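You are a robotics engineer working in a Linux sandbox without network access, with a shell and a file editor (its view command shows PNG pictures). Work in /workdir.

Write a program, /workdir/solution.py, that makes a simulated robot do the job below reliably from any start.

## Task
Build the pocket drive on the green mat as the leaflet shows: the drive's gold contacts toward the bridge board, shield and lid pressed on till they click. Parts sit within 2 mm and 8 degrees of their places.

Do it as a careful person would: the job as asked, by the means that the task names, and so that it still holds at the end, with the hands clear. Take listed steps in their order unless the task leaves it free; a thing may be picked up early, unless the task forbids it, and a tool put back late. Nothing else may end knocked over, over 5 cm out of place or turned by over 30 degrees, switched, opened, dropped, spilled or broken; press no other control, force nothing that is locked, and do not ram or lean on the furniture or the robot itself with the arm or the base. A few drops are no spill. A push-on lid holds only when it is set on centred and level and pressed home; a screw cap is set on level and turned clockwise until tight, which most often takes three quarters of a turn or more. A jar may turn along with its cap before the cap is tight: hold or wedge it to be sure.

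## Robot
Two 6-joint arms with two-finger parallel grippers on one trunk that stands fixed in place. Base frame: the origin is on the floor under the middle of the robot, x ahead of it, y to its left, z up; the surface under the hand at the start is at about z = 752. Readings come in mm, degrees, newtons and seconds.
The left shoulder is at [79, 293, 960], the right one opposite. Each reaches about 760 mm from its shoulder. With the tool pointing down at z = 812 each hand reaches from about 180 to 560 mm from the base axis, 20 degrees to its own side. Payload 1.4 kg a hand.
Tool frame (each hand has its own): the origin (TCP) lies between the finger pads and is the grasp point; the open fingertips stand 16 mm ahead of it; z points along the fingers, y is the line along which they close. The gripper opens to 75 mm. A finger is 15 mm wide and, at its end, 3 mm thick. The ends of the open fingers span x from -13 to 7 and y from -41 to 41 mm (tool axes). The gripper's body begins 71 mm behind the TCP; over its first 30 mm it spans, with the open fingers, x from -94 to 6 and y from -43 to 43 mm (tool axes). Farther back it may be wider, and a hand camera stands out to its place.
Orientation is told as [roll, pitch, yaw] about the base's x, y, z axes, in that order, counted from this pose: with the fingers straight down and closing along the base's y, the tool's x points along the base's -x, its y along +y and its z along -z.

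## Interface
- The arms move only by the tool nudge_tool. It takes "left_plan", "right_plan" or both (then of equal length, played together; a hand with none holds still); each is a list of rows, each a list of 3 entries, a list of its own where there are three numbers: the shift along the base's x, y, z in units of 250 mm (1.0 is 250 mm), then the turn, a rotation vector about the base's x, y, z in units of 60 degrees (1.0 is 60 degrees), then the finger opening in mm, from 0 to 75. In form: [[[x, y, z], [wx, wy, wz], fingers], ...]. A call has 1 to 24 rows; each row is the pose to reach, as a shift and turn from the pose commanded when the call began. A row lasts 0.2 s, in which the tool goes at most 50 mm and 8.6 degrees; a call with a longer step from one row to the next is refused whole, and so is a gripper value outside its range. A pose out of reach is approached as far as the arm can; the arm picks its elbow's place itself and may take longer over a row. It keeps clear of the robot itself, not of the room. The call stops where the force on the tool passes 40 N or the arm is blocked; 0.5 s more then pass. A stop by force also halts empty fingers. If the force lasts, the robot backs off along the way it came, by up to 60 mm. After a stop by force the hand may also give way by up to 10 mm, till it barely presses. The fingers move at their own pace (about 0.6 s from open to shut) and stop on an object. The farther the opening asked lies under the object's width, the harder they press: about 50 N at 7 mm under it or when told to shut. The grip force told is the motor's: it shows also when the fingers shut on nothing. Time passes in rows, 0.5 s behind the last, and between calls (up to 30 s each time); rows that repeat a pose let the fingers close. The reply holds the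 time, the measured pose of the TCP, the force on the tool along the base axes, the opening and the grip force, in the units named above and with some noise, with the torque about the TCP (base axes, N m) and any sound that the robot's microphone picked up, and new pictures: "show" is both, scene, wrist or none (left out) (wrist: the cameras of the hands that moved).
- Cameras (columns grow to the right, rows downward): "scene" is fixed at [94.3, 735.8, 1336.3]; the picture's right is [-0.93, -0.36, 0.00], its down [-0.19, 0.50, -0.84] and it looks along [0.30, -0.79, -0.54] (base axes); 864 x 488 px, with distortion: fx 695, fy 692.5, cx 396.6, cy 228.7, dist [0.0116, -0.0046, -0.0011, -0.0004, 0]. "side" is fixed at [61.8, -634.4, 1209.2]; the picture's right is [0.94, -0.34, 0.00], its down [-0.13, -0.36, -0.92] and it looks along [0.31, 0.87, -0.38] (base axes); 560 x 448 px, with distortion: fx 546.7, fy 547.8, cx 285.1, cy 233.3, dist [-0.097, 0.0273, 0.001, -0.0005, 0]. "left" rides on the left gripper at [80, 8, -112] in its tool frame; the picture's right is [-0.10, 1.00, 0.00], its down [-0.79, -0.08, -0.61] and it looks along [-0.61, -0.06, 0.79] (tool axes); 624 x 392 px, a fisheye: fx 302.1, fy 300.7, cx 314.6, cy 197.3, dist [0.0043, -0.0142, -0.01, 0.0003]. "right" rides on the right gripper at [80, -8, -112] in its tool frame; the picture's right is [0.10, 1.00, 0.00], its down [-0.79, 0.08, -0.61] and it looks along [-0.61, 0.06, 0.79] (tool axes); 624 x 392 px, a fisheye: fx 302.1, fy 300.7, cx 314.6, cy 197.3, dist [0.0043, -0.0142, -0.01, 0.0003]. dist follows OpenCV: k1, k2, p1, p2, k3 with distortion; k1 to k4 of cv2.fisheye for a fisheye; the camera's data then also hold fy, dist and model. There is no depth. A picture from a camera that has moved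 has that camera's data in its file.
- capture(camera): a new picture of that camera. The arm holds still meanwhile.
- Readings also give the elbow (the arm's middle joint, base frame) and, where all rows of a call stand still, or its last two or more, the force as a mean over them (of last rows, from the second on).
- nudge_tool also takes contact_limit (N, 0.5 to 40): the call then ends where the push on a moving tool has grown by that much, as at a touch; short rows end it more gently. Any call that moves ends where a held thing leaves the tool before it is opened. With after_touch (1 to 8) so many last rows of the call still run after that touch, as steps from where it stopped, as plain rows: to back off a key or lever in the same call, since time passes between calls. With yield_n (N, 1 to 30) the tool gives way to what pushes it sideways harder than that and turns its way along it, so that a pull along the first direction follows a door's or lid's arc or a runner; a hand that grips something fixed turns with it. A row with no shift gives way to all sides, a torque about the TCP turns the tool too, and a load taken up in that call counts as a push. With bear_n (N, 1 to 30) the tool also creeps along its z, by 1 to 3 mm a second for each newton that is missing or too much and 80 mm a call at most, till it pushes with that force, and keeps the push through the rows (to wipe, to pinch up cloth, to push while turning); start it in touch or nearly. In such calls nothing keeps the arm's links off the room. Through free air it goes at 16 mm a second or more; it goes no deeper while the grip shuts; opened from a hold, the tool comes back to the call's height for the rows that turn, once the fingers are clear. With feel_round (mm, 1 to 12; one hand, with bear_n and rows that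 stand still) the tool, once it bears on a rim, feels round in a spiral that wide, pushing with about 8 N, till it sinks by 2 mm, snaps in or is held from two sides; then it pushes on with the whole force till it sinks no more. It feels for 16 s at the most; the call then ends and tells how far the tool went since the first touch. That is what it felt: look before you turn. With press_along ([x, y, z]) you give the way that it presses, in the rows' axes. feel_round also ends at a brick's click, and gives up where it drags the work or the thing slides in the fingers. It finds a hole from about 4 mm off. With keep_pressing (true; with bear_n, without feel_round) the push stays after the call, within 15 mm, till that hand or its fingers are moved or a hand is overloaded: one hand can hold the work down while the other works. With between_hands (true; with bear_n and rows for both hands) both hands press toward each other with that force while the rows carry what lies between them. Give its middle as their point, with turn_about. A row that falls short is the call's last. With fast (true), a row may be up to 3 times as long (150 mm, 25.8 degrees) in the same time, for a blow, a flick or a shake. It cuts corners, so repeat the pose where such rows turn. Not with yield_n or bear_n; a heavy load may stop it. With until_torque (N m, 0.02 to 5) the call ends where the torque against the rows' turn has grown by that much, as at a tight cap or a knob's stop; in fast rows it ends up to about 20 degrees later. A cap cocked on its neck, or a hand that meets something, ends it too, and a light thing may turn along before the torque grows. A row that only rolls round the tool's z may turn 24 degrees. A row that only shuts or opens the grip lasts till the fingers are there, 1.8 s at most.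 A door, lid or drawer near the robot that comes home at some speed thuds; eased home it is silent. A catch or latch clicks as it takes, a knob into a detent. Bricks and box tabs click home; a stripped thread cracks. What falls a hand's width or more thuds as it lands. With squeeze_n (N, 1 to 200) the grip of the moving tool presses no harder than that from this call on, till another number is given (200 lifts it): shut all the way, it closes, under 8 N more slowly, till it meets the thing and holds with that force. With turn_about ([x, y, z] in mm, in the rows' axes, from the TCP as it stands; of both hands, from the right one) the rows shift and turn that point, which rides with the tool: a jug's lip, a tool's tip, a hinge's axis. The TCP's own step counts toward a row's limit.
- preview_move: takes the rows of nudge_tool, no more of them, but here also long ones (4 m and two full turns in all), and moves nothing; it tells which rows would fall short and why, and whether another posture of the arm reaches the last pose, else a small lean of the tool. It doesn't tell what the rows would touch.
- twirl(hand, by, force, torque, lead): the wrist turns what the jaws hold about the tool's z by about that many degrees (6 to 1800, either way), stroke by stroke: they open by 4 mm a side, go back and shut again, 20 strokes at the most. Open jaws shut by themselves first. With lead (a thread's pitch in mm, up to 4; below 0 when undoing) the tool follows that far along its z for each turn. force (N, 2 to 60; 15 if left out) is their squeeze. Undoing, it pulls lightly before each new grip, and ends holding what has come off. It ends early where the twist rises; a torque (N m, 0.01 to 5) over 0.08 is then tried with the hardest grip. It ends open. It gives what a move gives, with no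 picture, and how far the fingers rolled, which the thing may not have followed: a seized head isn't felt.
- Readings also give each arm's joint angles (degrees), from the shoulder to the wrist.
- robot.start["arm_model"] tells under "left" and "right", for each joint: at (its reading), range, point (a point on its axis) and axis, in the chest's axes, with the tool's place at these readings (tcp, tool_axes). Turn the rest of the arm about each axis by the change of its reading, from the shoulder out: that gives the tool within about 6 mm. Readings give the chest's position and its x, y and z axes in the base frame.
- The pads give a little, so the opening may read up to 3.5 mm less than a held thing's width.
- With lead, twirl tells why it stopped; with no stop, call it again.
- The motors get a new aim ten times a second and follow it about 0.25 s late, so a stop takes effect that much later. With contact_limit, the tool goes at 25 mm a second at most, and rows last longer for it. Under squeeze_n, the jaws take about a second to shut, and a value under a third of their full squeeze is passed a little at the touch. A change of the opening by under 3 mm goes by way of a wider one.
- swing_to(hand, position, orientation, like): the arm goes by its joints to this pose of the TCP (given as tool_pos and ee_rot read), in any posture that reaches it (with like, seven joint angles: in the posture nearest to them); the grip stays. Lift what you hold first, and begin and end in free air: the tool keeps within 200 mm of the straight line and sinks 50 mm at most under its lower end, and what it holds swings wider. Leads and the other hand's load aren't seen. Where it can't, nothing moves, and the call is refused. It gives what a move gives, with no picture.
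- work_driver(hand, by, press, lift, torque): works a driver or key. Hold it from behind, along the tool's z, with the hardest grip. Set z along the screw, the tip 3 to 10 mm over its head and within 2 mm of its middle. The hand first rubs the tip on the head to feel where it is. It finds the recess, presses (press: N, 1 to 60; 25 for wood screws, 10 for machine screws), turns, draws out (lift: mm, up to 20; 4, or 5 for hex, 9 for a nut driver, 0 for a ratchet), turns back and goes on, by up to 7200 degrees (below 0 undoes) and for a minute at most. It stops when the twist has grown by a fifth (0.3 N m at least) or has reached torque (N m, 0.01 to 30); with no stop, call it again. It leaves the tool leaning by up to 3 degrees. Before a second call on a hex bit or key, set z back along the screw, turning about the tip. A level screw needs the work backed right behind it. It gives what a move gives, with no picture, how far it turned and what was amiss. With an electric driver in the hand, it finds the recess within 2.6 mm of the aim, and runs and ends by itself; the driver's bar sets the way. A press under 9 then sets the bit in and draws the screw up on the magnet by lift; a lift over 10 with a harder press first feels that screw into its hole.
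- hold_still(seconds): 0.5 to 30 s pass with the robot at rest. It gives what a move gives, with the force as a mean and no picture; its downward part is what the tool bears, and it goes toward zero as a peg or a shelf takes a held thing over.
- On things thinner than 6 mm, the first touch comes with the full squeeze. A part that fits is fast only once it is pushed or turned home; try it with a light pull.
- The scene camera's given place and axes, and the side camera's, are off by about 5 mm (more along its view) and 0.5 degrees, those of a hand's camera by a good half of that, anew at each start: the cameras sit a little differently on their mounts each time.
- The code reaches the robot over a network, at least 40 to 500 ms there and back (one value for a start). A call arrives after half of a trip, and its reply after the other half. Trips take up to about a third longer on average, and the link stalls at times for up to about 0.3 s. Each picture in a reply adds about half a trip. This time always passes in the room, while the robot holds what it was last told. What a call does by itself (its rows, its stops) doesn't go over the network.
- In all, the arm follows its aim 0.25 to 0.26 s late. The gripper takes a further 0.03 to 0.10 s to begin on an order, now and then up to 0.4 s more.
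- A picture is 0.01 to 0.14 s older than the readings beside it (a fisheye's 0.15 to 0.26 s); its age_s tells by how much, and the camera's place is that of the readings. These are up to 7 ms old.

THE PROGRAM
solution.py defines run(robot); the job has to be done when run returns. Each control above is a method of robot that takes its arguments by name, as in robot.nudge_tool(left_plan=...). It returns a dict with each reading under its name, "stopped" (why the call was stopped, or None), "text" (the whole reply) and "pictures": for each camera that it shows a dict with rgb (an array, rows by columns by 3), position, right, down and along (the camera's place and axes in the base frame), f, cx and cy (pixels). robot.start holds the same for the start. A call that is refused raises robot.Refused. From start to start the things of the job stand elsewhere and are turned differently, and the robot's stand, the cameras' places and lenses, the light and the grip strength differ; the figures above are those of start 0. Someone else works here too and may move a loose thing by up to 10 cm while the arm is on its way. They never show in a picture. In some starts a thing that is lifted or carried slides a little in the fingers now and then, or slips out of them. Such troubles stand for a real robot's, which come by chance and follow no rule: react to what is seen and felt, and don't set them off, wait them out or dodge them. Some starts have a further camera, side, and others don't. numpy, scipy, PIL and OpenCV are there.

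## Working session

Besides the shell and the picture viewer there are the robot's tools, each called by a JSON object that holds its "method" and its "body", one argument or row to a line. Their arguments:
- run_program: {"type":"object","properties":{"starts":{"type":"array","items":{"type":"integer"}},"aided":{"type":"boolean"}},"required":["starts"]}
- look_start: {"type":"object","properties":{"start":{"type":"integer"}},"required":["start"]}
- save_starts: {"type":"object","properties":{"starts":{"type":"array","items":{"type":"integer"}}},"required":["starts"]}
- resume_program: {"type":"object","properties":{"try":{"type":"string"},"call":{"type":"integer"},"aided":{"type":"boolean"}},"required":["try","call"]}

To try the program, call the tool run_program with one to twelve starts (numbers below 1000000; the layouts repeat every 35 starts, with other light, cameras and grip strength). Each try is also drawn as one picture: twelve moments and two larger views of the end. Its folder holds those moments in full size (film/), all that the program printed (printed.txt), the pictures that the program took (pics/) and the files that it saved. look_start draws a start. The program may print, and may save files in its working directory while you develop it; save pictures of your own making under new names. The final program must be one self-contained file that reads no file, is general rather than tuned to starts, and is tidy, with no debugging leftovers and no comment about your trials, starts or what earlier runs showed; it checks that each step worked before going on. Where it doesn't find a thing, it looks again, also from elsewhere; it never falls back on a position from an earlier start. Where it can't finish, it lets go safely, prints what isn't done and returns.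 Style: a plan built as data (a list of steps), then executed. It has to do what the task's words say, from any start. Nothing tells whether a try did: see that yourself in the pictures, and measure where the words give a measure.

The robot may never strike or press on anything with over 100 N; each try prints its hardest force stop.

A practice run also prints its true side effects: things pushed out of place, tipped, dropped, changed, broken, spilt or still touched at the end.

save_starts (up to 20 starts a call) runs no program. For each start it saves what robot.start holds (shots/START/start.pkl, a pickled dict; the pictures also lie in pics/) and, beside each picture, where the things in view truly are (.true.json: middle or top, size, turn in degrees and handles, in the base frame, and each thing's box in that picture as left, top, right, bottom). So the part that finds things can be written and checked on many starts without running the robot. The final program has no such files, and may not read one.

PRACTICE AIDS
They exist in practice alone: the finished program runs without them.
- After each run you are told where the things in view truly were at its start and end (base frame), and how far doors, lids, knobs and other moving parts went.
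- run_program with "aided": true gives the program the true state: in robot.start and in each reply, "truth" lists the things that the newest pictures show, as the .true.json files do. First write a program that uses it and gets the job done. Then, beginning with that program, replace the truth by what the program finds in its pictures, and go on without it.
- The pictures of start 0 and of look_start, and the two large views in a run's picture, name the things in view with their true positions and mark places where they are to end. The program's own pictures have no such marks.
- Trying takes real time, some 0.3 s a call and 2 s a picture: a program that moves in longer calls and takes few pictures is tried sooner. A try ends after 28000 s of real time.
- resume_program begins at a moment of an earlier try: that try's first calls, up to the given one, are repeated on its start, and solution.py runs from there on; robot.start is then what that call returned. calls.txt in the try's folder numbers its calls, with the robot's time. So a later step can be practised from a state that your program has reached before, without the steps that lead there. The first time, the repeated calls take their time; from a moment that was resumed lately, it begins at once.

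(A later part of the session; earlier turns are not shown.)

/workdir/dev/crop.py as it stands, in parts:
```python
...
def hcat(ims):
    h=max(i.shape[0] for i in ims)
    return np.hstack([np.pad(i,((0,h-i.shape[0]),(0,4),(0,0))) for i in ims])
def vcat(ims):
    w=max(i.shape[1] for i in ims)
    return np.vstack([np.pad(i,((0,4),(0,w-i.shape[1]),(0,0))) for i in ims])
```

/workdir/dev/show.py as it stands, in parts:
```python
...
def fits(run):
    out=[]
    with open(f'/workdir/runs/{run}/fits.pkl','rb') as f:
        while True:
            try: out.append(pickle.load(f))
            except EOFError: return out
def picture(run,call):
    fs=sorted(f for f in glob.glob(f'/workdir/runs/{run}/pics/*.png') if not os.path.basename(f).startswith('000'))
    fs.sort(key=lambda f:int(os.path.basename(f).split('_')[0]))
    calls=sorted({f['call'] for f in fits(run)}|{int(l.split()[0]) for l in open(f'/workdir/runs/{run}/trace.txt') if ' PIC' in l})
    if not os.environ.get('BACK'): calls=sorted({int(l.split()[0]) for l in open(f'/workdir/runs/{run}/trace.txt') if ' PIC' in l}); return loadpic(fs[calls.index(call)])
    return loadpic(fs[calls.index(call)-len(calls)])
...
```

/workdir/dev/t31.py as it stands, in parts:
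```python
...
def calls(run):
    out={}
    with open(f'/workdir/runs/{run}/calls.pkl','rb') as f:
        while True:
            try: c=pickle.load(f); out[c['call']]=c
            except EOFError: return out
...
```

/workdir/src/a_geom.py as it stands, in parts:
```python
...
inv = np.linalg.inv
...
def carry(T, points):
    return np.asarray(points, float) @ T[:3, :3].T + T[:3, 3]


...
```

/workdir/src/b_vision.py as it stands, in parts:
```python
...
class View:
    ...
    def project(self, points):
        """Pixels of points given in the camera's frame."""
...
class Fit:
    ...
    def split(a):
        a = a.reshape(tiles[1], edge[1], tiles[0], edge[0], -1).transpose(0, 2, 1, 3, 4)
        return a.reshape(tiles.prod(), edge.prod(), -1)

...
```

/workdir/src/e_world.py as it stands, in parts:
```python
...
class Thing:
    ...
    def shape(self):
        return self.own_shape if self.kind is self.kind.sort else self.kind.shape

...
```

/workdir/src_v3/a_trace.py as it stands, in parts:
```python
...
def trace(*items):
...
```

{"method": "run_program", "body": {
  "starts": [14,0,24,2],
  "aided": true
}}

```text
start 14: the program crashed; ended at 725 s after 170 calls; force stops 0; side effects: pd bumper is still touched; picture: runs/024_start14/film.png
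truly, at the start (base frame, mm): lower case half middle [379.0, 31.0, 758.0], turned 78.0 degrees; blue corner bumper middle [255.0, 260.0, 758.0], turned -110.0 degrees; blue corner bumper middle [293.0, 92.0, 758.0], turned 39.0 degrees; blue corner bumper middle [426.0, -113.0, 758.0], turned 130.0 degrees; blue corner bumper middle [286.0, 285.0, 758.0], turned -14.0 degrees; green bridge board middle [419.0, 221.0, 770.0], turned -96.0 degrees; small bare drive middle [488.0, 215.0, 770.0], turned -96.0 degrees; brass chip shield middle [369.0, 227.0, 769.0], turned -96.0 degrees; ribbed case lid middle [492.0, 33.0, 758.0], turned -89.0 degrees; donor board middle [315.0, -235.0, 770.0], turned -90.0 degrees; board rest middle [315.0, -235.0, 759.0], turned -90.0 degrees; parts board middle [439.0, 220.0, 761.0], turned -96.0 degrees; head stack middle [325.0, 423.0, 773.0], turned -90.0 degrees; parts board middle [325.0, 470.0, 764.0], turned -90.0 degrees; blue magnet yoke middle [325.0, 486.0, 769.0], turned -90.0 degrees; burnt board middle [500.0, -230.0, 756.0], turned -90.0 degrees
truly, at the end (base frame, mm): lower case half middle [379.0, 31.0, 758.0], turned 78.0 degrees; blue corner bumper middle [255.0, 260.0, 758.0], turned -110.0 degrees; blue corner bumper middle [293.0, 92.0, 758.0], turned 39.0 degrees; blue corner bumper middle [426.0, -113.0, 758.0], turned 130.0 degrees; blue corner bumper middle [86.0, 44.0, 146.0], turned -29.0 degrees; green bridge board middle [419.0, 221.0, 770.0], turned -96.0 degrees; small bare drive middle [488.0, 215.0, 770.0], turned -96.0 degrees; brass chip shield middle [210.0, 162.0, 755.0], turned -31.0 degrees; ribbed case lid middle [492.0, 33.0, 758.0], turned -89.0 degrees; head stack middle [325.0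, 423.0, 773.0], turned -90.0 degrees; parts board middle [439.0, 220.0, 761.0], turned -96.0 degrees; blue magnet yoke middle [325.0, 486.0, 769.0], turned -90.0 degrees; parts board middle [325.0, 470.0, 764.0], turned -90.0 degrees; silver magnet yoke middle [325.0, 528.0, 771.0], turned -90.0 degrees; burnt board middle [500.0, -230.0, 756.0], turned -90.0 degrees; board rest middle [315.0, -235.0, 759.0], turned -90.0 degrees
the bumper was not found
the bumper was not found
the bumper was not found
the bumper was not found
the bumper was not found
Traceback (most recent call last):
  File "solution.py", line 2525, in run
    guarded(b.gather)
    ~~~~~~~^^^^^^^^^^
  File "solution.py", line 2500, in guarded
    return action(*args)
  File "solution.py", line 2325, in gather
    self.examine(upset[0])
    ~~~~~~~~~~~~^^^^^^^^^^
  File "solution.py", line 2062, in examine
    sight = self.look_at(point, distance, unlike=[yaw_of(arm.hand) for arm in world.arms] * (distance > 235))
                                                 ~~~~~~~~~~~~~~~~~~~~~~~~~~~~~~~~~~~~~~~~~^~~~~~~~~~~~~~~~~~
TypeError: can't multiply sequence by non-int of type 'numpy.bool'

start 0: the program crashed; ended at 249 s after 75 calls; force stops 0; side effects: none; picture: runs/024_start0/film.png
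truly, at the start (base frame, mm): lower case half middle [381.0, -3.0, 758.0], turned -84.0 degrees; blue corner bumper middle [455.0, 75.0, 758.0], turned 170.0 degrees; blue corner bumper middle [414.0, 108.0, 758.0], turned 45.0 degrees; blue corner bumper middle [375.0, 150.0, 758.0], turned -99.0 degrees; blue corner bumper middle [292.0, -11.0, 758.0], turned -88.0 degrees; green bridge board middle [270.0, 246.0, 770.0], turned -91.0 degrees; small bare drive middle [340.0, 245.0, 770.0], turned -91.0 degrees; brass chip shield middle [220.0, 248.0, 769.0], turned -91.0 degrees; ribbed case lid middle [472.0, -73.0, 758.0], turned -83.0 degrees; parts board middle [290.0, 247.0, 761.0], turned -91.0 degrees; donor board middle [265.0, -235.0, 770.0], turned -90.0 degrees; board rest middle [265.0, -235.0, 759.0], turned -90.0 degrees; burnt board middle [450.0, -230.0, 756.0], turned -90.0 degrees; head stack middle [275.0, 423.0, 773.0], turned -90.0 degrees; brass thumb screw middle [240.0, -380.0, 773.0], turned -90.0 degrees; screw rest middle [240.0, -380.0, 759.0], turned -90.0 degrees
truly, at the end (base frame, mm): lower case half middle [381.0, -3.0, 758.0], turned -84.0 degrees; blue corner bumper middle [455.0, 75.0, 758.0], turned 170.0 degrees; blue corner bumper middle [414.0, 108.0, 758.0], turned 45.0 degrees; blue corner bumper middle [251.0, 65.0, 759.0], turned -131.0 degrees; blue corner bumper middle [292.0, -50.0, 758.0], turned 61.0 degrees; green bridge board middle [270.0, 246.0, 770.0], turned -91.0 degrees; small bare drive middle [340.0, 245.0, 770.0], turned -91.0 degrees; brass chip shield middle [253.0, 12.0, 755.0], turned -151.0 degrees; ribbed case lid middle [472.0, -73.0, 758.0], turned -83.0 degrees; board rest middle [265.0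, -235.0, 759.0], turned -90.0 degrees; donor board middle [265.0, -235.0, 770.0], turned -90.0 degrees; head stack middle [275.0, 423.0, 773.0], turned -90.0 degrees; blue magnet yoke middle [275.0, 486.0, 769.0], turned -90.0 degrees; parts board middle [275.0, 470.0, 764.0], turned -90.0 degrees; burnt board middle [450.0, -230.0, 756.0], turned -90.0 degrees; parts board middle [290.0, 247.0, 761.0], turned -91.0 degrees
Traceback (most recent call last):
  File "solution.py", line 2525, in run
    guarded(b.gather)
    ~~~~~~~^^^^^^^^^^
  File "solution.py", line 2500, in guarded
    return action(*args)
  File "solution.py", line 2325, in gather
    self.examine(upset[0])
    ~~~~~~~~~~~~^^^^^^^^^^
  File "solution.py", line 2062, in examine
    sight = self.look_at(point, distance, unlike=[yaw_of(arm.hand) for arm in world.arms] * (distance > 235))
                                                 ~~~~~~~~~~~~~~~~~~~~~~~~~~~~~~~~~~~~~~~~~^~~~~~~~~~~~~~~~~~
TypeError: can't multiply sequence by non-int of type 'numpy.bool'

start 24: the program crashed; ended at 160 s after 44 calls; force stops 0; side effects: none; picture: runs/024_start24/film.png
truly, at the start (base frame, mm): lower case half middle [355.0, -60.0, 758.0], turned 29.0 degrees; blue corner bumper middle [290.0, 116.0, 758.0], turned 139.0 degrees; blue corner bumper middle [514.0, 176.0, 758.0], turned -125.0 degrees; blue corner bumper middle [357.0, 136.0, 758.0], turned 46.0 degrees; blue corner bumper middle [454.0, 144.0, 758.0], turned -124.0 degrees; green bridge board middle [460.0, 264.0, 770.0], turned -90.0 degrees; small bare drive middle [530.0, 264.0, 770.0], turned -90.0 degrees; brass chip shield middle [410.0, 264.0, 769.0], turned -90.0 degrees; ribbed case lid middle [488.0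, 71.0, 758.0], turned 172.0 degrees; donor board middle [365.0, -235.0, 770.0], turned -90.0 degrees; board rest middle [365.0, -235.0, 759.0], turned -90.0 degrees; parts board middle [480.0, 264.0, 761.0], turned -90.0 degrees; head stack middle [375.0, 423.0, 773.0], turned -90.0 degrees; brass thumb screw middle [340.0, -380.0, 773.0], turned -90.0 degrees; screw rest middle [340.0, -380.0, 759.0], turned -90.0 degrees; parts board middle [375.0, 470.0, 764.0], turned -90.0 degrees
truly, at the end (base frame, mm): lower case half middle [355.0, -60.0, 758.0], turned 29.0 degrees; blue corner bumper middle [342.0, 44.0, 758.0], turned 59.0 degrees; blue corner bumper middle [514.0, 176.0, 758.0], turned -125.0 degrees; blue corner bumper middle [357.0, 136.0, 758.0], turned 46.0 degrees; blue corner bumper middle [454.0, 144.0, 758.0], turned -124.0 degrees; green bridge board middle [460.0, 264.0, 770.0], turned -90.0 degrees; small bare drive middle [530.0, 264.0, 770.0], turned -90.0 degrees; brass chip shield middle [410.0, 264.0, 769.0], turned -90.0 degrees; ribbed case lid middle [488.0, 71.0, 758.0], turned 172.0 degrees; head stack middle [375.0, 423.0, 773.0], turned -90.0 degrees; blue magnet yoke middle [375.0, 486.0, 769.0], turned -90.0 degrees; parts board middle [375.0, 470.0, 764.0], turned -90.0 degrees; silver magnet yoke middle [375.0, 528.0, 771.0], turned -90.0 degrees; parts board middle [480.0, 264.0, 761.0], turned -90.0 degrees; board rest middle [365.0, -235.0, 759.0], turned -90.0 degrees; donor board middle [365.0, -235.0, 770.0], turned -90.0 degrees
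Traceback (most recent call last):
  File "solution.py", line 2525, in run
    guarded(b.gather)
    ~~~~~~~^^^^^^^^^^
  File "solution.py", line 2500, in guarded
    return action(*args)
  File "solution.py", line 2325, in gather
    self.examine(upset[0])
    ~~~~~~~~~~~~^^^^^^^^^^
  File "solution.py", line 2062, in examine
    sight = self.look_at(point, distance, unlike=[yaw_of(arm.hand) for arm in world.arms] * (distance > 235))
                                                 ~~~~~~~~~~~~~~~~~~~~~~~~~~~~~~~~~~~~~~~~~^~~~~~~~~~~~~~~~~~
TypeError: can't multiply sequence by non-int of type 'numpy.bool'

start 2: the program crashed; ended at 353 s after 103 calls; force stops 0; side effects: none; picture: runs/024_start2/film.png
truly, at the start (base frame, mm): lower case half middle [325.0, -59.0, 758.0], turned -136.0 degrees; blue corner bumper middle [313.0, 45.0, 758.0], turned -105.0 degrees; blue corner bumper middle [447.0, -88.0, 758.0], turned -163.0 degrees; blue corner bumper middle [510.0, -70.0, 758.0], turned 24.0 degrees; blue corner bumper middle [228.0, 50.0, 758.0], turned 174.0 degrees; green bridge board middle [331.0, 169.0, 770.0], turned -79.0 degrees; small bare drive middle [400.0, 183.0, 770.0], turned -79.0 degrees; brass chip shield middle [282.0, 160.0, 769.0], turned -79.0 degrees; ribbed case lid middle [462.0, 23.0, 758.0], turned -101.0 degrees; parts board middle [350.0, 173.0, 761.0], turned -79.0 degrees; donor board middle [265.0, -285.0, 770.0], turned -90.0 degrees; board rest middle [265.0, -285.0, 759.0], turned -90.0 degrees; head stack middle [275.0, 373.0, 773.0], turned -90.0 degrees; burnt board middle [450.0, -280.0, 756.0], turned -90.0 degrees; parts board middle [275.0, 420.0, 764.0], turned -90.0 degrees; blue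 magnet yoke middle [275.0, 436.0, 769.0], turned -90.0 degrees
truly, at the end (base frame, mm): lower case half middle [325.0, -59.0, 758.0], turned -136.0 degrees; blue corner bumper middle [313.0, 45.0, 758.0], turned -105.0 degrees; blue corner bumper middle [466.0, -123.0, 757.0], turned 34.0 degrees; blue corner bumper middle [232.0, 16.0, 757.0], turned 108.0 degrees; blue corner bumper middle [403.0, -74.0, 757.0], turned -137.0 degrees; green bridge board middle [377.0, 53.0, 756.0], turned 1.0 degrees; small bare drive middle [400.0, 183.0, 770.0], turned -79.0 degrees; brass chip shield middle [339.0, 55.0, 755.0], turned 119.0 degrees; ribbed case lid middle [462.0, 23.0, 758.0], turned -101.0 degrees; head stack middle [275.0, 373.0, 773.0], turned -90.0 degrees; blue magnet yoke middle [275.0, 436.0, 769.0], turned -90.0 degrees; parts board middle [275.0, 420.0, 764.0], turned -90.0 degrees; silver magnet yoke middle [275.0, 478.0, 771.0], turned -90.0 degrees; burnt board middle [450.0, -280.0, 756.0], turned -90.0 degrees; parts board middle [350.0, 173.0, 761.0], turned -79.0 degrees; clear service cover middle [445.0, 420.0, 773.0], turned -90.0 degrees
Traceback (most recent call last):
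  File "solution.py", line 2525, in run
    guarded(b.gather)
    ~~~~~~~^^^^^^^^^^
  File "solution.py", line 2500, in guarded
    return action(*args)
  File "solution.py", line 2325, in gather
    self.examine(upset[0])
    ~~~~~~~~~~~~^^^^^^^^^^
  File "solution.py", line 2062, in examine
    sight = self.look_at(point, distance, unlike=[yaw_of(arm.hand) for arm in world.arms] * (distance > 235))
                                                 ~~~~~~~~~~~~~~~~~~~~~~~~~~~~~~~~~~~~~~~~~^~~~~~~~~~~~~~~~~~
TypeError: can't multiply sequence by non-int of type 'numpy.bool'
```

```bash
cd /workdir/dev && for r in 0 24 2; do echo == $r; grep -E "=====|examined|TROUBLE|truth|^[0-9]+ move" ../runs/024_start$r/trace.txt | sed -E 's/ +/ /g; s/\[ /[/g; s/ \]/]/g' | grep -A1 -E "=====|examined|TROUBLE" | grep -v '^--' | cut -c1-230; done
```

```text
== 0
26 ===== DROPPED bumper
32 examined bumper 0 ((0 [0.46 0.36 0.28]) (1 [0.43 0.34 0.3]) (2 [0.61 0.48 0.56]) (3 [0.64 0.62 0.63]) (4 [0.67 0.65 0.62]) (5 [0.63 0.66 0.66])) [250.76 63.86 752. 0. 0. -108.02]
32 truth bumper 455,75 y170 t0 z0 | bumper 414,108 y45 t0 z0 | bumper 251,65 y-131 t90 z0 | bumper 292,-11 y-88 t0 z0
32 ===== GATHERED ()
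32 move left chip shield [0. 0. 3.37 6.28 6.28 -89.84] [226. 4. 752. 0. 0. 30.] 2.14 False
40 ===== DROPPED chip shield
48 examined chip shield 0 ((0 [0.36 0.32 0.4])) [253.18 10.42 752. 0. -0. 29.]
48 truth shield 253,12 y-151 t0 z0
48 ===== GATHERED ()
48 move right bumper [-3.8 5.5 6.6 0. 0. 180.] [266. -86. 752. 0. 0. 120.] 0.97 False
57 ===== DROPPED bumper
63 examined bumper 2 ((0 [0.4 0.3 0.48]) (1 [0.54 0.51 0.59]) (2 [0.31 0.26 0.37]) (3 [0.46 0.3 0.65]) (4 [0.59 0.74 0.78]) (5 [0.42 0.47 0.72])) [275.65 -70.27 752. -0. 0. 170.49]
63 truth bumper 455,75 y170 t0 z0 | bumper 414,108 y45 t0 z0 | bumper 251,65 y-131 t90 z0 | bumper 275,-69 y170 t90 z0
== 24
26 ===== DROPPED bumper
32 examined bumper 1 ((0 [0.47 0.42 0.38]) (1 [0.42 0.38 0.3]) (2 [0.57 0.58 0.53]) (3 [0.62 0.47 0.55]) (4 [0.67 0.57 0.36]) (5 [0.65 0.53 0.73])) [366.23 65.69 752. 0. -0. 146.69]
32 truth bumper 368,66 y-114 t90 z0 | bumper 514,176 y-125 t0 z0 | bumper 357,136 y46 t0 z0 | bumper 454,144 y-124 t0 z0
== 2
23 ===== DROPPED bumper
27 examined bumper 0 ((0 [0.25 0.47 0.34]) (1 [0.33 0.48 0.37]) (2 [0.36 0.55 0.46]) (3 [0.36 0.6 0.42]) (4 [0.38 0.54 0.41]) (5 [0.38 0.6 0.46])) [226.45 10.04 752. 0. -0. 7.95]
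27 truth bumper 313,45 y-105 t0 z0 | bumper 447,-88 y-163 t0 z0 | bumper 232,16 y108 t133 z-6 | bumper 228,50 y174 t0 z0
27 ===== GATHERED ()
27 move left chip shield [0. 0. 2.6 -0. -0. -90.] [366. 38. 752. 0. 0. -60.] 2.24 False
38 ===== DROPPED chip shield
45 examined chip shield 0 ((0 [0.37 0.24 0.34]) (2 [0.26 0.24 0.31])) [339.7 54.13 752. -0. -0. 29.55]
45 truth shield 339,55 y119 t0 z0
45 ===== GATHERED ()
45 move right bumper [5.5 -3.8 6.6 -0. -0. -90.] [424. -98. 752. 0. 0. 150.] 1.67 False
56 ===== DROPPED bumper
61 examined bumper 0 ((0 [0.33 0.34 0.62]) (1 [0.41 0.35 0.61]) (2 [0.33 0.38 0.66]) (3 [0.4 0.44 0.65]) (4 [0.39 0.42 0.63]) (5 [0.41 0.4 0.71])) [464.95 -124.31 752. -0. 0. -156.21]
61 truth bumper 313,45 y-105 t0 z0 | bumper 466,-123 y34 t133 z-6 | bumper 232,16 y108 t133 z-6 | bumper 228,50 y174 t0 z0
61 ===== GATHERED ()
61 move left bridge board [3.9 -7.8 5.4 0. 0. 0.] [388. 28. 752. 0. 0. 0.] 4.58 False
73 ===== DROPPED bridge board
78 examined bridge board 0 ((0 [0.33 0.36 0.36]) (1 [0.46 0.52 0.41]) (2 [0.67 0.69 0.67])) [377.81 53.33 750.9 2.52 0.71 0.39]
78 truth board 377,53 y1 t0 z0
78 ===== GATHERED ()
78 move right bumper [-3.8 5.5 6.6 0. 0. 180.] [424. -80. 752. 0. 0. 150.] 1.98 False
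89 ===== DROPPED bumper
93 examined bumper 4 ((0 [0.51 0.5 0.48]) (1 [0.54 0.59 0.47]) (2 [0.54 0.55 0.53]) (3 [0.22 0.28 0.28]) (4 [0.25 0.28 0.23]) (5 [0.23 0.36 0.34])) [425.04 -94.34 752. 0. -0. -23.86]
93 truth bumper 313,45 y-105 t0 z0 | bumper 466,-123 y34 t133 z-6 | bumper 232,16 y108 t133 z-6 | bumper 425,-94 y157 t90 z0
```

```bash
cd /workdir/dev && cat t31.py && cat t65.py && grep -h "gripped" ../runs/02[0-4]*/trace.txt | awk '{w=$(NF-1); m=$NF; k=sprintf("%.1f",m); n[k]++; s[k]+=m-w; q[k]+=(m-w)^2} END{for(k in n) printf "%s n=%d give %.2f sd %.2f\n",k,n[k],s[k]/n[k],sqrt(q[k]/n[k]-(s[k]/n[k])^2)}'; grep -H "gripped" ../runs/02[0-4]*/trace.txt | awk '$NF>11 && $NF<13.1 && $NF!=12.15 && $NF!=12.70 {print $1,$(NF-1),$NF}'
```

```text
from show import *
def calls(run):
    out={}
    with open(f'/workdir/runs/{run}/calls.pkl','rb') as f:
        while True:
            try: c=pickle.load(f); out[c['call']]=c
            except EOFError: return out
def masked_view(run,f,held=True):
    v=picture(run,f['call'])
    m=Shape(finger_blocks(f['width'],body=True)).cover(v,f['tips'],2); m[275:]=True
    if held and f['held']:
        k=next(k for k in COUNTS if k.name==f['held']); m|=k.shape.cover(v,f['tips']@f['in_hand'],3)
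    return v.masked(m)
FITTINGS=Shape(CASE.shape.blocks[2:]); INSIDE=Shape([decal('floor',rect(-50,50,-27,27),FLOOR)])
def evidence(view,T):
    view=view.masked(~INSIDE.cover(view,T))
    fs=[refine(view,FITTINGS,T@flat(0,0,0,a),spread(.7,.7,.7,.3,.3,.5),reach=1,steps=3) for a in (0,180)]
    return fs
if __name__=='__main__':
  for run in ('013_start0','013_start2','013_start31','014_start0','014_start2','014_start31'):
    C=calls(run); n=0
    for f in fits(run):
        if f['tag'] in('measure case','hunt case') and f['T'] is not None and len(f['blocks'])==len(CASE.shape.blocks) and f['misfit']<0.5 and not(run.startswith('013') and f['call']>18):
            tr=[t for t in C[f['call']]['reply'].get('truth',[]) if t['name']=='lower case half']
            if not tr: continue
            ok=abs(wrap(yaw_of(f['camera']@f['T'])-tr[0]['yaw']))<90
            t=time.time(); fs=evidence(masked_view(run,f),f['T'])
            if not ok: fs=fs[::-1]
            print(run,f['call'],'ok' if ok else 'FLIP',int(norm(f['T'][:3,3])),[x and (round(x.misfit,2),int(x.explained/1000),round(x.seen,2)) for x in fs],round(time.time()-t,2))
from t31 import *
def crop_truth(run,n,word,C,r=26,s=4):
    v=picture(run,n); c=C[n]; tr=[t for t in c['reply']['truth'] if word in t['name']]
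    if not tr: return None
    F=[f for f in fits(run) if f['arm']==c['arm']]; tips=F[-1]['tips']
    p=v.project(carry(inv(c['hand']@inv(tips)),np.array(tr[0]['centre']))); x,y=p.astype(int)
    im=np.pad(v.rgb,((r,r),(r,r),(0,0)))[max(y,0):y+2*r,max(x,0):x+2*r,::-1]
    if im.shape[:2]!=(2*r,2*r): return None
    im=cv2.resize(im,None,fx=s,fy=s,interpolation=cv2.INTER_CUBIC); cv2.putText(im,f"{n} t{tr[0]['tilt']}",(3,16),0,.55,(255,255,255),1); return im
if __name__=='__main__':
    run='022_start16'; C=calls(run)
    pc=sorted({int(l.split()[0]) for l in open(f'/workdir/runs/{run}/trace.txt') if ' PIC' in l})
    print([n for n in pc if 30<n<240])
    ims=[crop_truth(run,n,'shield',C) for n in pc if n in (31,37) or 83<=n<=85 or 108<=n<=113 or 121<=n<=131 or 140<=n<=147 or 168<=n<=174 or 210<=n<=217]
    ims=[i for i in ims if i is not None]
    cv2.imwrite('/workdir/view/s1.png',vcat([hcat(ims[i:i+7]) for i in range(0,len(ims),7)]))
13.0 n=10 give 0.75 sd 0.20
6.4 n=2 give 0.50 sd 0.30
64.0 n=7 give 0.84 sd 0.14
53.7 n=30 give 5.78 sd 15.95
12.7 n=14 give 1.17 sd 0.19
63.6 n=15 give 0.17 sd 0.18
2.0 n=89 give 0.93 sd 0.25
1.8 n=2 give 1.10 sd 0.20
14.2 n=56 give 2.59 sd 4.17
12.2 n=6 give 1.18 sd 0.19
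../runs/020_start5/trace.txt:161 12.10 13.00
../runs/021_start9/trace.txt:101 12.00 13.00
../runs/022_start12/trace.txt:132 12.20 13.00
../runs/022_start19/trace.txt:115 12.50 13.00
../runs/022_start25/trace.txt:131 12.40 13.00
../runs/022_start25/trace.txt:145 12.50 13.00
../runs/022_start6/trace.txt:132 12.20 13.00
../runs/024_start0/trace.txt:69 11.90 13.00
../runs/024_start2/trace.txt:98 12.30 13.00
../runs/024_start24/trace.txt:39 12.40 13.00
```

```bash
cd /workdir/dev && cat > t71.py <<'EOF'
from t31 import *
def crop_at(run,n,C,word,near,r=24,s=5):
    try: v=picture(run,n)
    except Exception: return None
    c=C[n]; tr=[t for t in c['reply']['truth'] if word in t['name'] and math.dist(t['centre'][:2],near)<25]
    if not tr: return None
    F=[f for f in fits(run) if f['arm']==c['arm']]; tips=F[-1]['tips']
    p=v.project(carry(inv(c['hand']@inv(tips)),np.array(tr[0]['centre']))); x,y=p.astype(int)
    im=np.pad(v.rgb,((r,r),(r,r),(0,0)))[max(y,0):y+2*r,max(x,0):x+2*r,::-1]
    if im.shape[:2]!=(2*r,2*r): return None
    im=cv2.resize(im,None,fx=s,fy=s,interpolation=cv2.INTER_CUBIC); cv2.putText(im,f"{n} t{tr[0]['tilt']}",(3,16),0,.55,(255,255,255),1); return im
def pics(run,a,b):
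    return [n for n in sorted({int(l.split()[0]) for l in open(f'/workdir/runs/{run}/trace.txt') if ' PIC' in l}) if a<=n<=b]
if __name__=='__main__':
    rows=[]
    for group in ([('024_start2',24,27,(232,16)),('024_start2',57,61,(466,-123))],[('024_start0',27,32,(251,65)),('024_start0',58,63,(275,-69))],[('024_start2',90,93,(425,-94)),('024_start24',27,32,(368,66))]):
        ims=[]
        for run,a,b,near in group:
            C=calls(run); x=[crop_at(run,n,C,'bumper',near) for n in pics(run,a,b)]; ims+=[i for i in x if i is not None][-3:]
        rows.append(hcat(ims))
    cv2.imwrite('/workdir/view/s1.png',vcat(rows))
    print([t for t in C[32]['reply']['truth'] if 'bumper' in t['name']][:2])
EOF
python t71.py; grep -E "^(6[3-9]|7[0-9]) " ../runs/024_start0/trace.txt | grep -v update | sed -E 's/ +/ /g; s/\[ /[/g; s/ \]/]/g' | cut -c1-200
```

```text
[{'name': 'blue corner bumper', 'centre': [368.0, 66.0, 759.0], 'size': [13.0, 13.0, 12.0], 'yaw': -114.0, 'tilt': 90, 'foot_top_z': [752.0, 765.0]}, {'name': 'blue corner bumper', 'centre': [514.0, 176.0, 758.0], 'size': [13.0, 13.0, 12.0], 'yaw': -125.0, 'tilt': 0, 'foot_top_z': [752.0, 764.0]}]
63 . r 220.60 [263.6 -65.7 789.2 134.6] miss [0.8 -1.1 1.] F [-0.4 -0.3 1.] w 75.00 0.10 q [49 22 119 41 79 -85] PIC 
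63 view bumper (0.00 1.00 0.00) [-0.43 -0. -0. 0. 0. -1.35] 0.37 True
63 view bumper (0 0 1) [-0.07 0.11 0. -0. -0. -0.34] 0.48 True
63 view bumper (0.00 0.00 -1.00) [0.52 0.34 0. -0. -0. 0.39] 0.72 True
63 view bumper (-1.00 -0.00 0.00) [0.15 -0.09 -0. -0. 0. -5.85] 0.65 True
63 view bumper (1.00 0.00 0.00) [0.01 0.41 0. -0. -0. 0.96] 0.59 True
63 view bumper (0.00 -1.00 0.00) [-0.21 1.26 -0. 0. -0. 1.03] 0.78 True
63 examined bumper 2 ((0 [0.4 0.3 0.48]) (1 [0.54 0.51 0.59]) (2 [0.31 0.26 0.37]) (3 [0.46 0.3 0.65]) (4 [0.59 0.74 0.78]) (5 [0.42 0.47 0.72])) [275.65 -70.27 752. -0. 0. 170.49]
63 truth bumper 455,75 y170 t0 z0 | bumper 414,108 y45 t0 z0 | bumper 251,65 y-131 t90 z0 | bumper 275,-69 y170 t90 z0
63 move right bumper [0. -3.5 5.5 -25.07 -25.07 -87.44] [284. -46. 757.21 56.01 32.34 53.82] 17.04 False
64 . r 226.10 [273.7 -78.6 775.2 80.4] miss [0. -0.9 0.4] F [-0.8 -0.4 0.4] w 75.00 0.10 q [38 14 141 3 69 -37] PIC 
64 pick bumper [275.26 -70.6 752. 0. -0. 170.25] moved 0.52 0.24 doubt 0.42
64 truth bumper 455,75 y170 t0 z0 | bumper 414,108 y45 t0 z0 | bumper 251,65 y-131 t90 z0 | bumper 275,-69 y170 t90 z0
65 . r 229.10 [273.6 -77.3 775.2 80.7] miss [-0.1 -0.4 0.] F [-0.9 -1. -0.2] w 26.90 0.10 q [38 14 141 3 69 -37] 
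66 . r 230.90 [276.1 -65.7 757.8 80.4] miss [0.6 0.7 0.5] F [-0.5 -0.2 1.5] w 25.00 0.00 q [39 19 140 -1 70 -35] 
67 . r 233.10 [274.6 -66.6 758. 80.3] miss [-0.8 0.3 0.5] F [1. -0.4 1.2] w 25.00 0.20 q [40 19 140 -2 70 -35] 
68 . r 235.30 [275.1 -66.5 759.5 80.2] miss [-0.8 0.5 1.9] F [0.3 -0.7 0.7] w 25.00 0.00 q [40 19 140 -2 70 -35] 
69 . r 236.60 [276. -67.2 758.7 80.1] miss [0.2 -0.1 1.2] F [-1.6 -0.1 3.4] w 11.90 26.60 q [39 19 140 -1 70 -35] 
69 gripped [0.64 -0.18 1.03 -0.04 -0.04 -0.11] 11.90 13.00
70 . r 237.80 [275.8 -66.6 771.5 80.3] miss [0.1 0.3 0.] F [0. -0.7 -1.7] w 11.90 26.10 q [39 16 139 2 70 -35] PIC 
70 held bumper [-0.1 -0.76 -0. -0. 0. 0.28] 0.36 0.63
71 . r 242.80 [290.3 -51.5 795.1 -29.9] miss [0.5 -2.3 0.1] F [1.3 0.3 -0.5] w 11.90 26.90 q [28 47 90 63 67 55] 
72 . r 244.30 [290.4 -51.2 778.5 -29.8] miss [0.5 -1.8 0.8] F [-0.7 -0.9 1.7] w 11.90 26.10 q [28 49 91 60 67 55] PIC 
72 held bumper [-0.16 -0.96 -0. -0. 0. 0.14] 0.48 0.62
73 . r 246.20 [289.7 -49.8 757.6 -30.2] miss [0.1 -1.4 2.4] F [0.4 -1.1 3.3] w 11.90 26.70 q [28 52 91 58 66 55] 
74 . r 247.80 [290. -49.3 757.6 -30.1] miss [0.5 -0.9 0.4] F [-0.6 -0.9 -0.4] w 21.30 0.10 q [28 52 91 58 66 55] 
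75 . r 248.90 [289.2 -48.8 774.1 -30.1] miss [-0.3 -0.6 -1.1] F [1.7 0.6 -1.9] w 21.30 0.20 q [28 50 91 60 66 55] 
```

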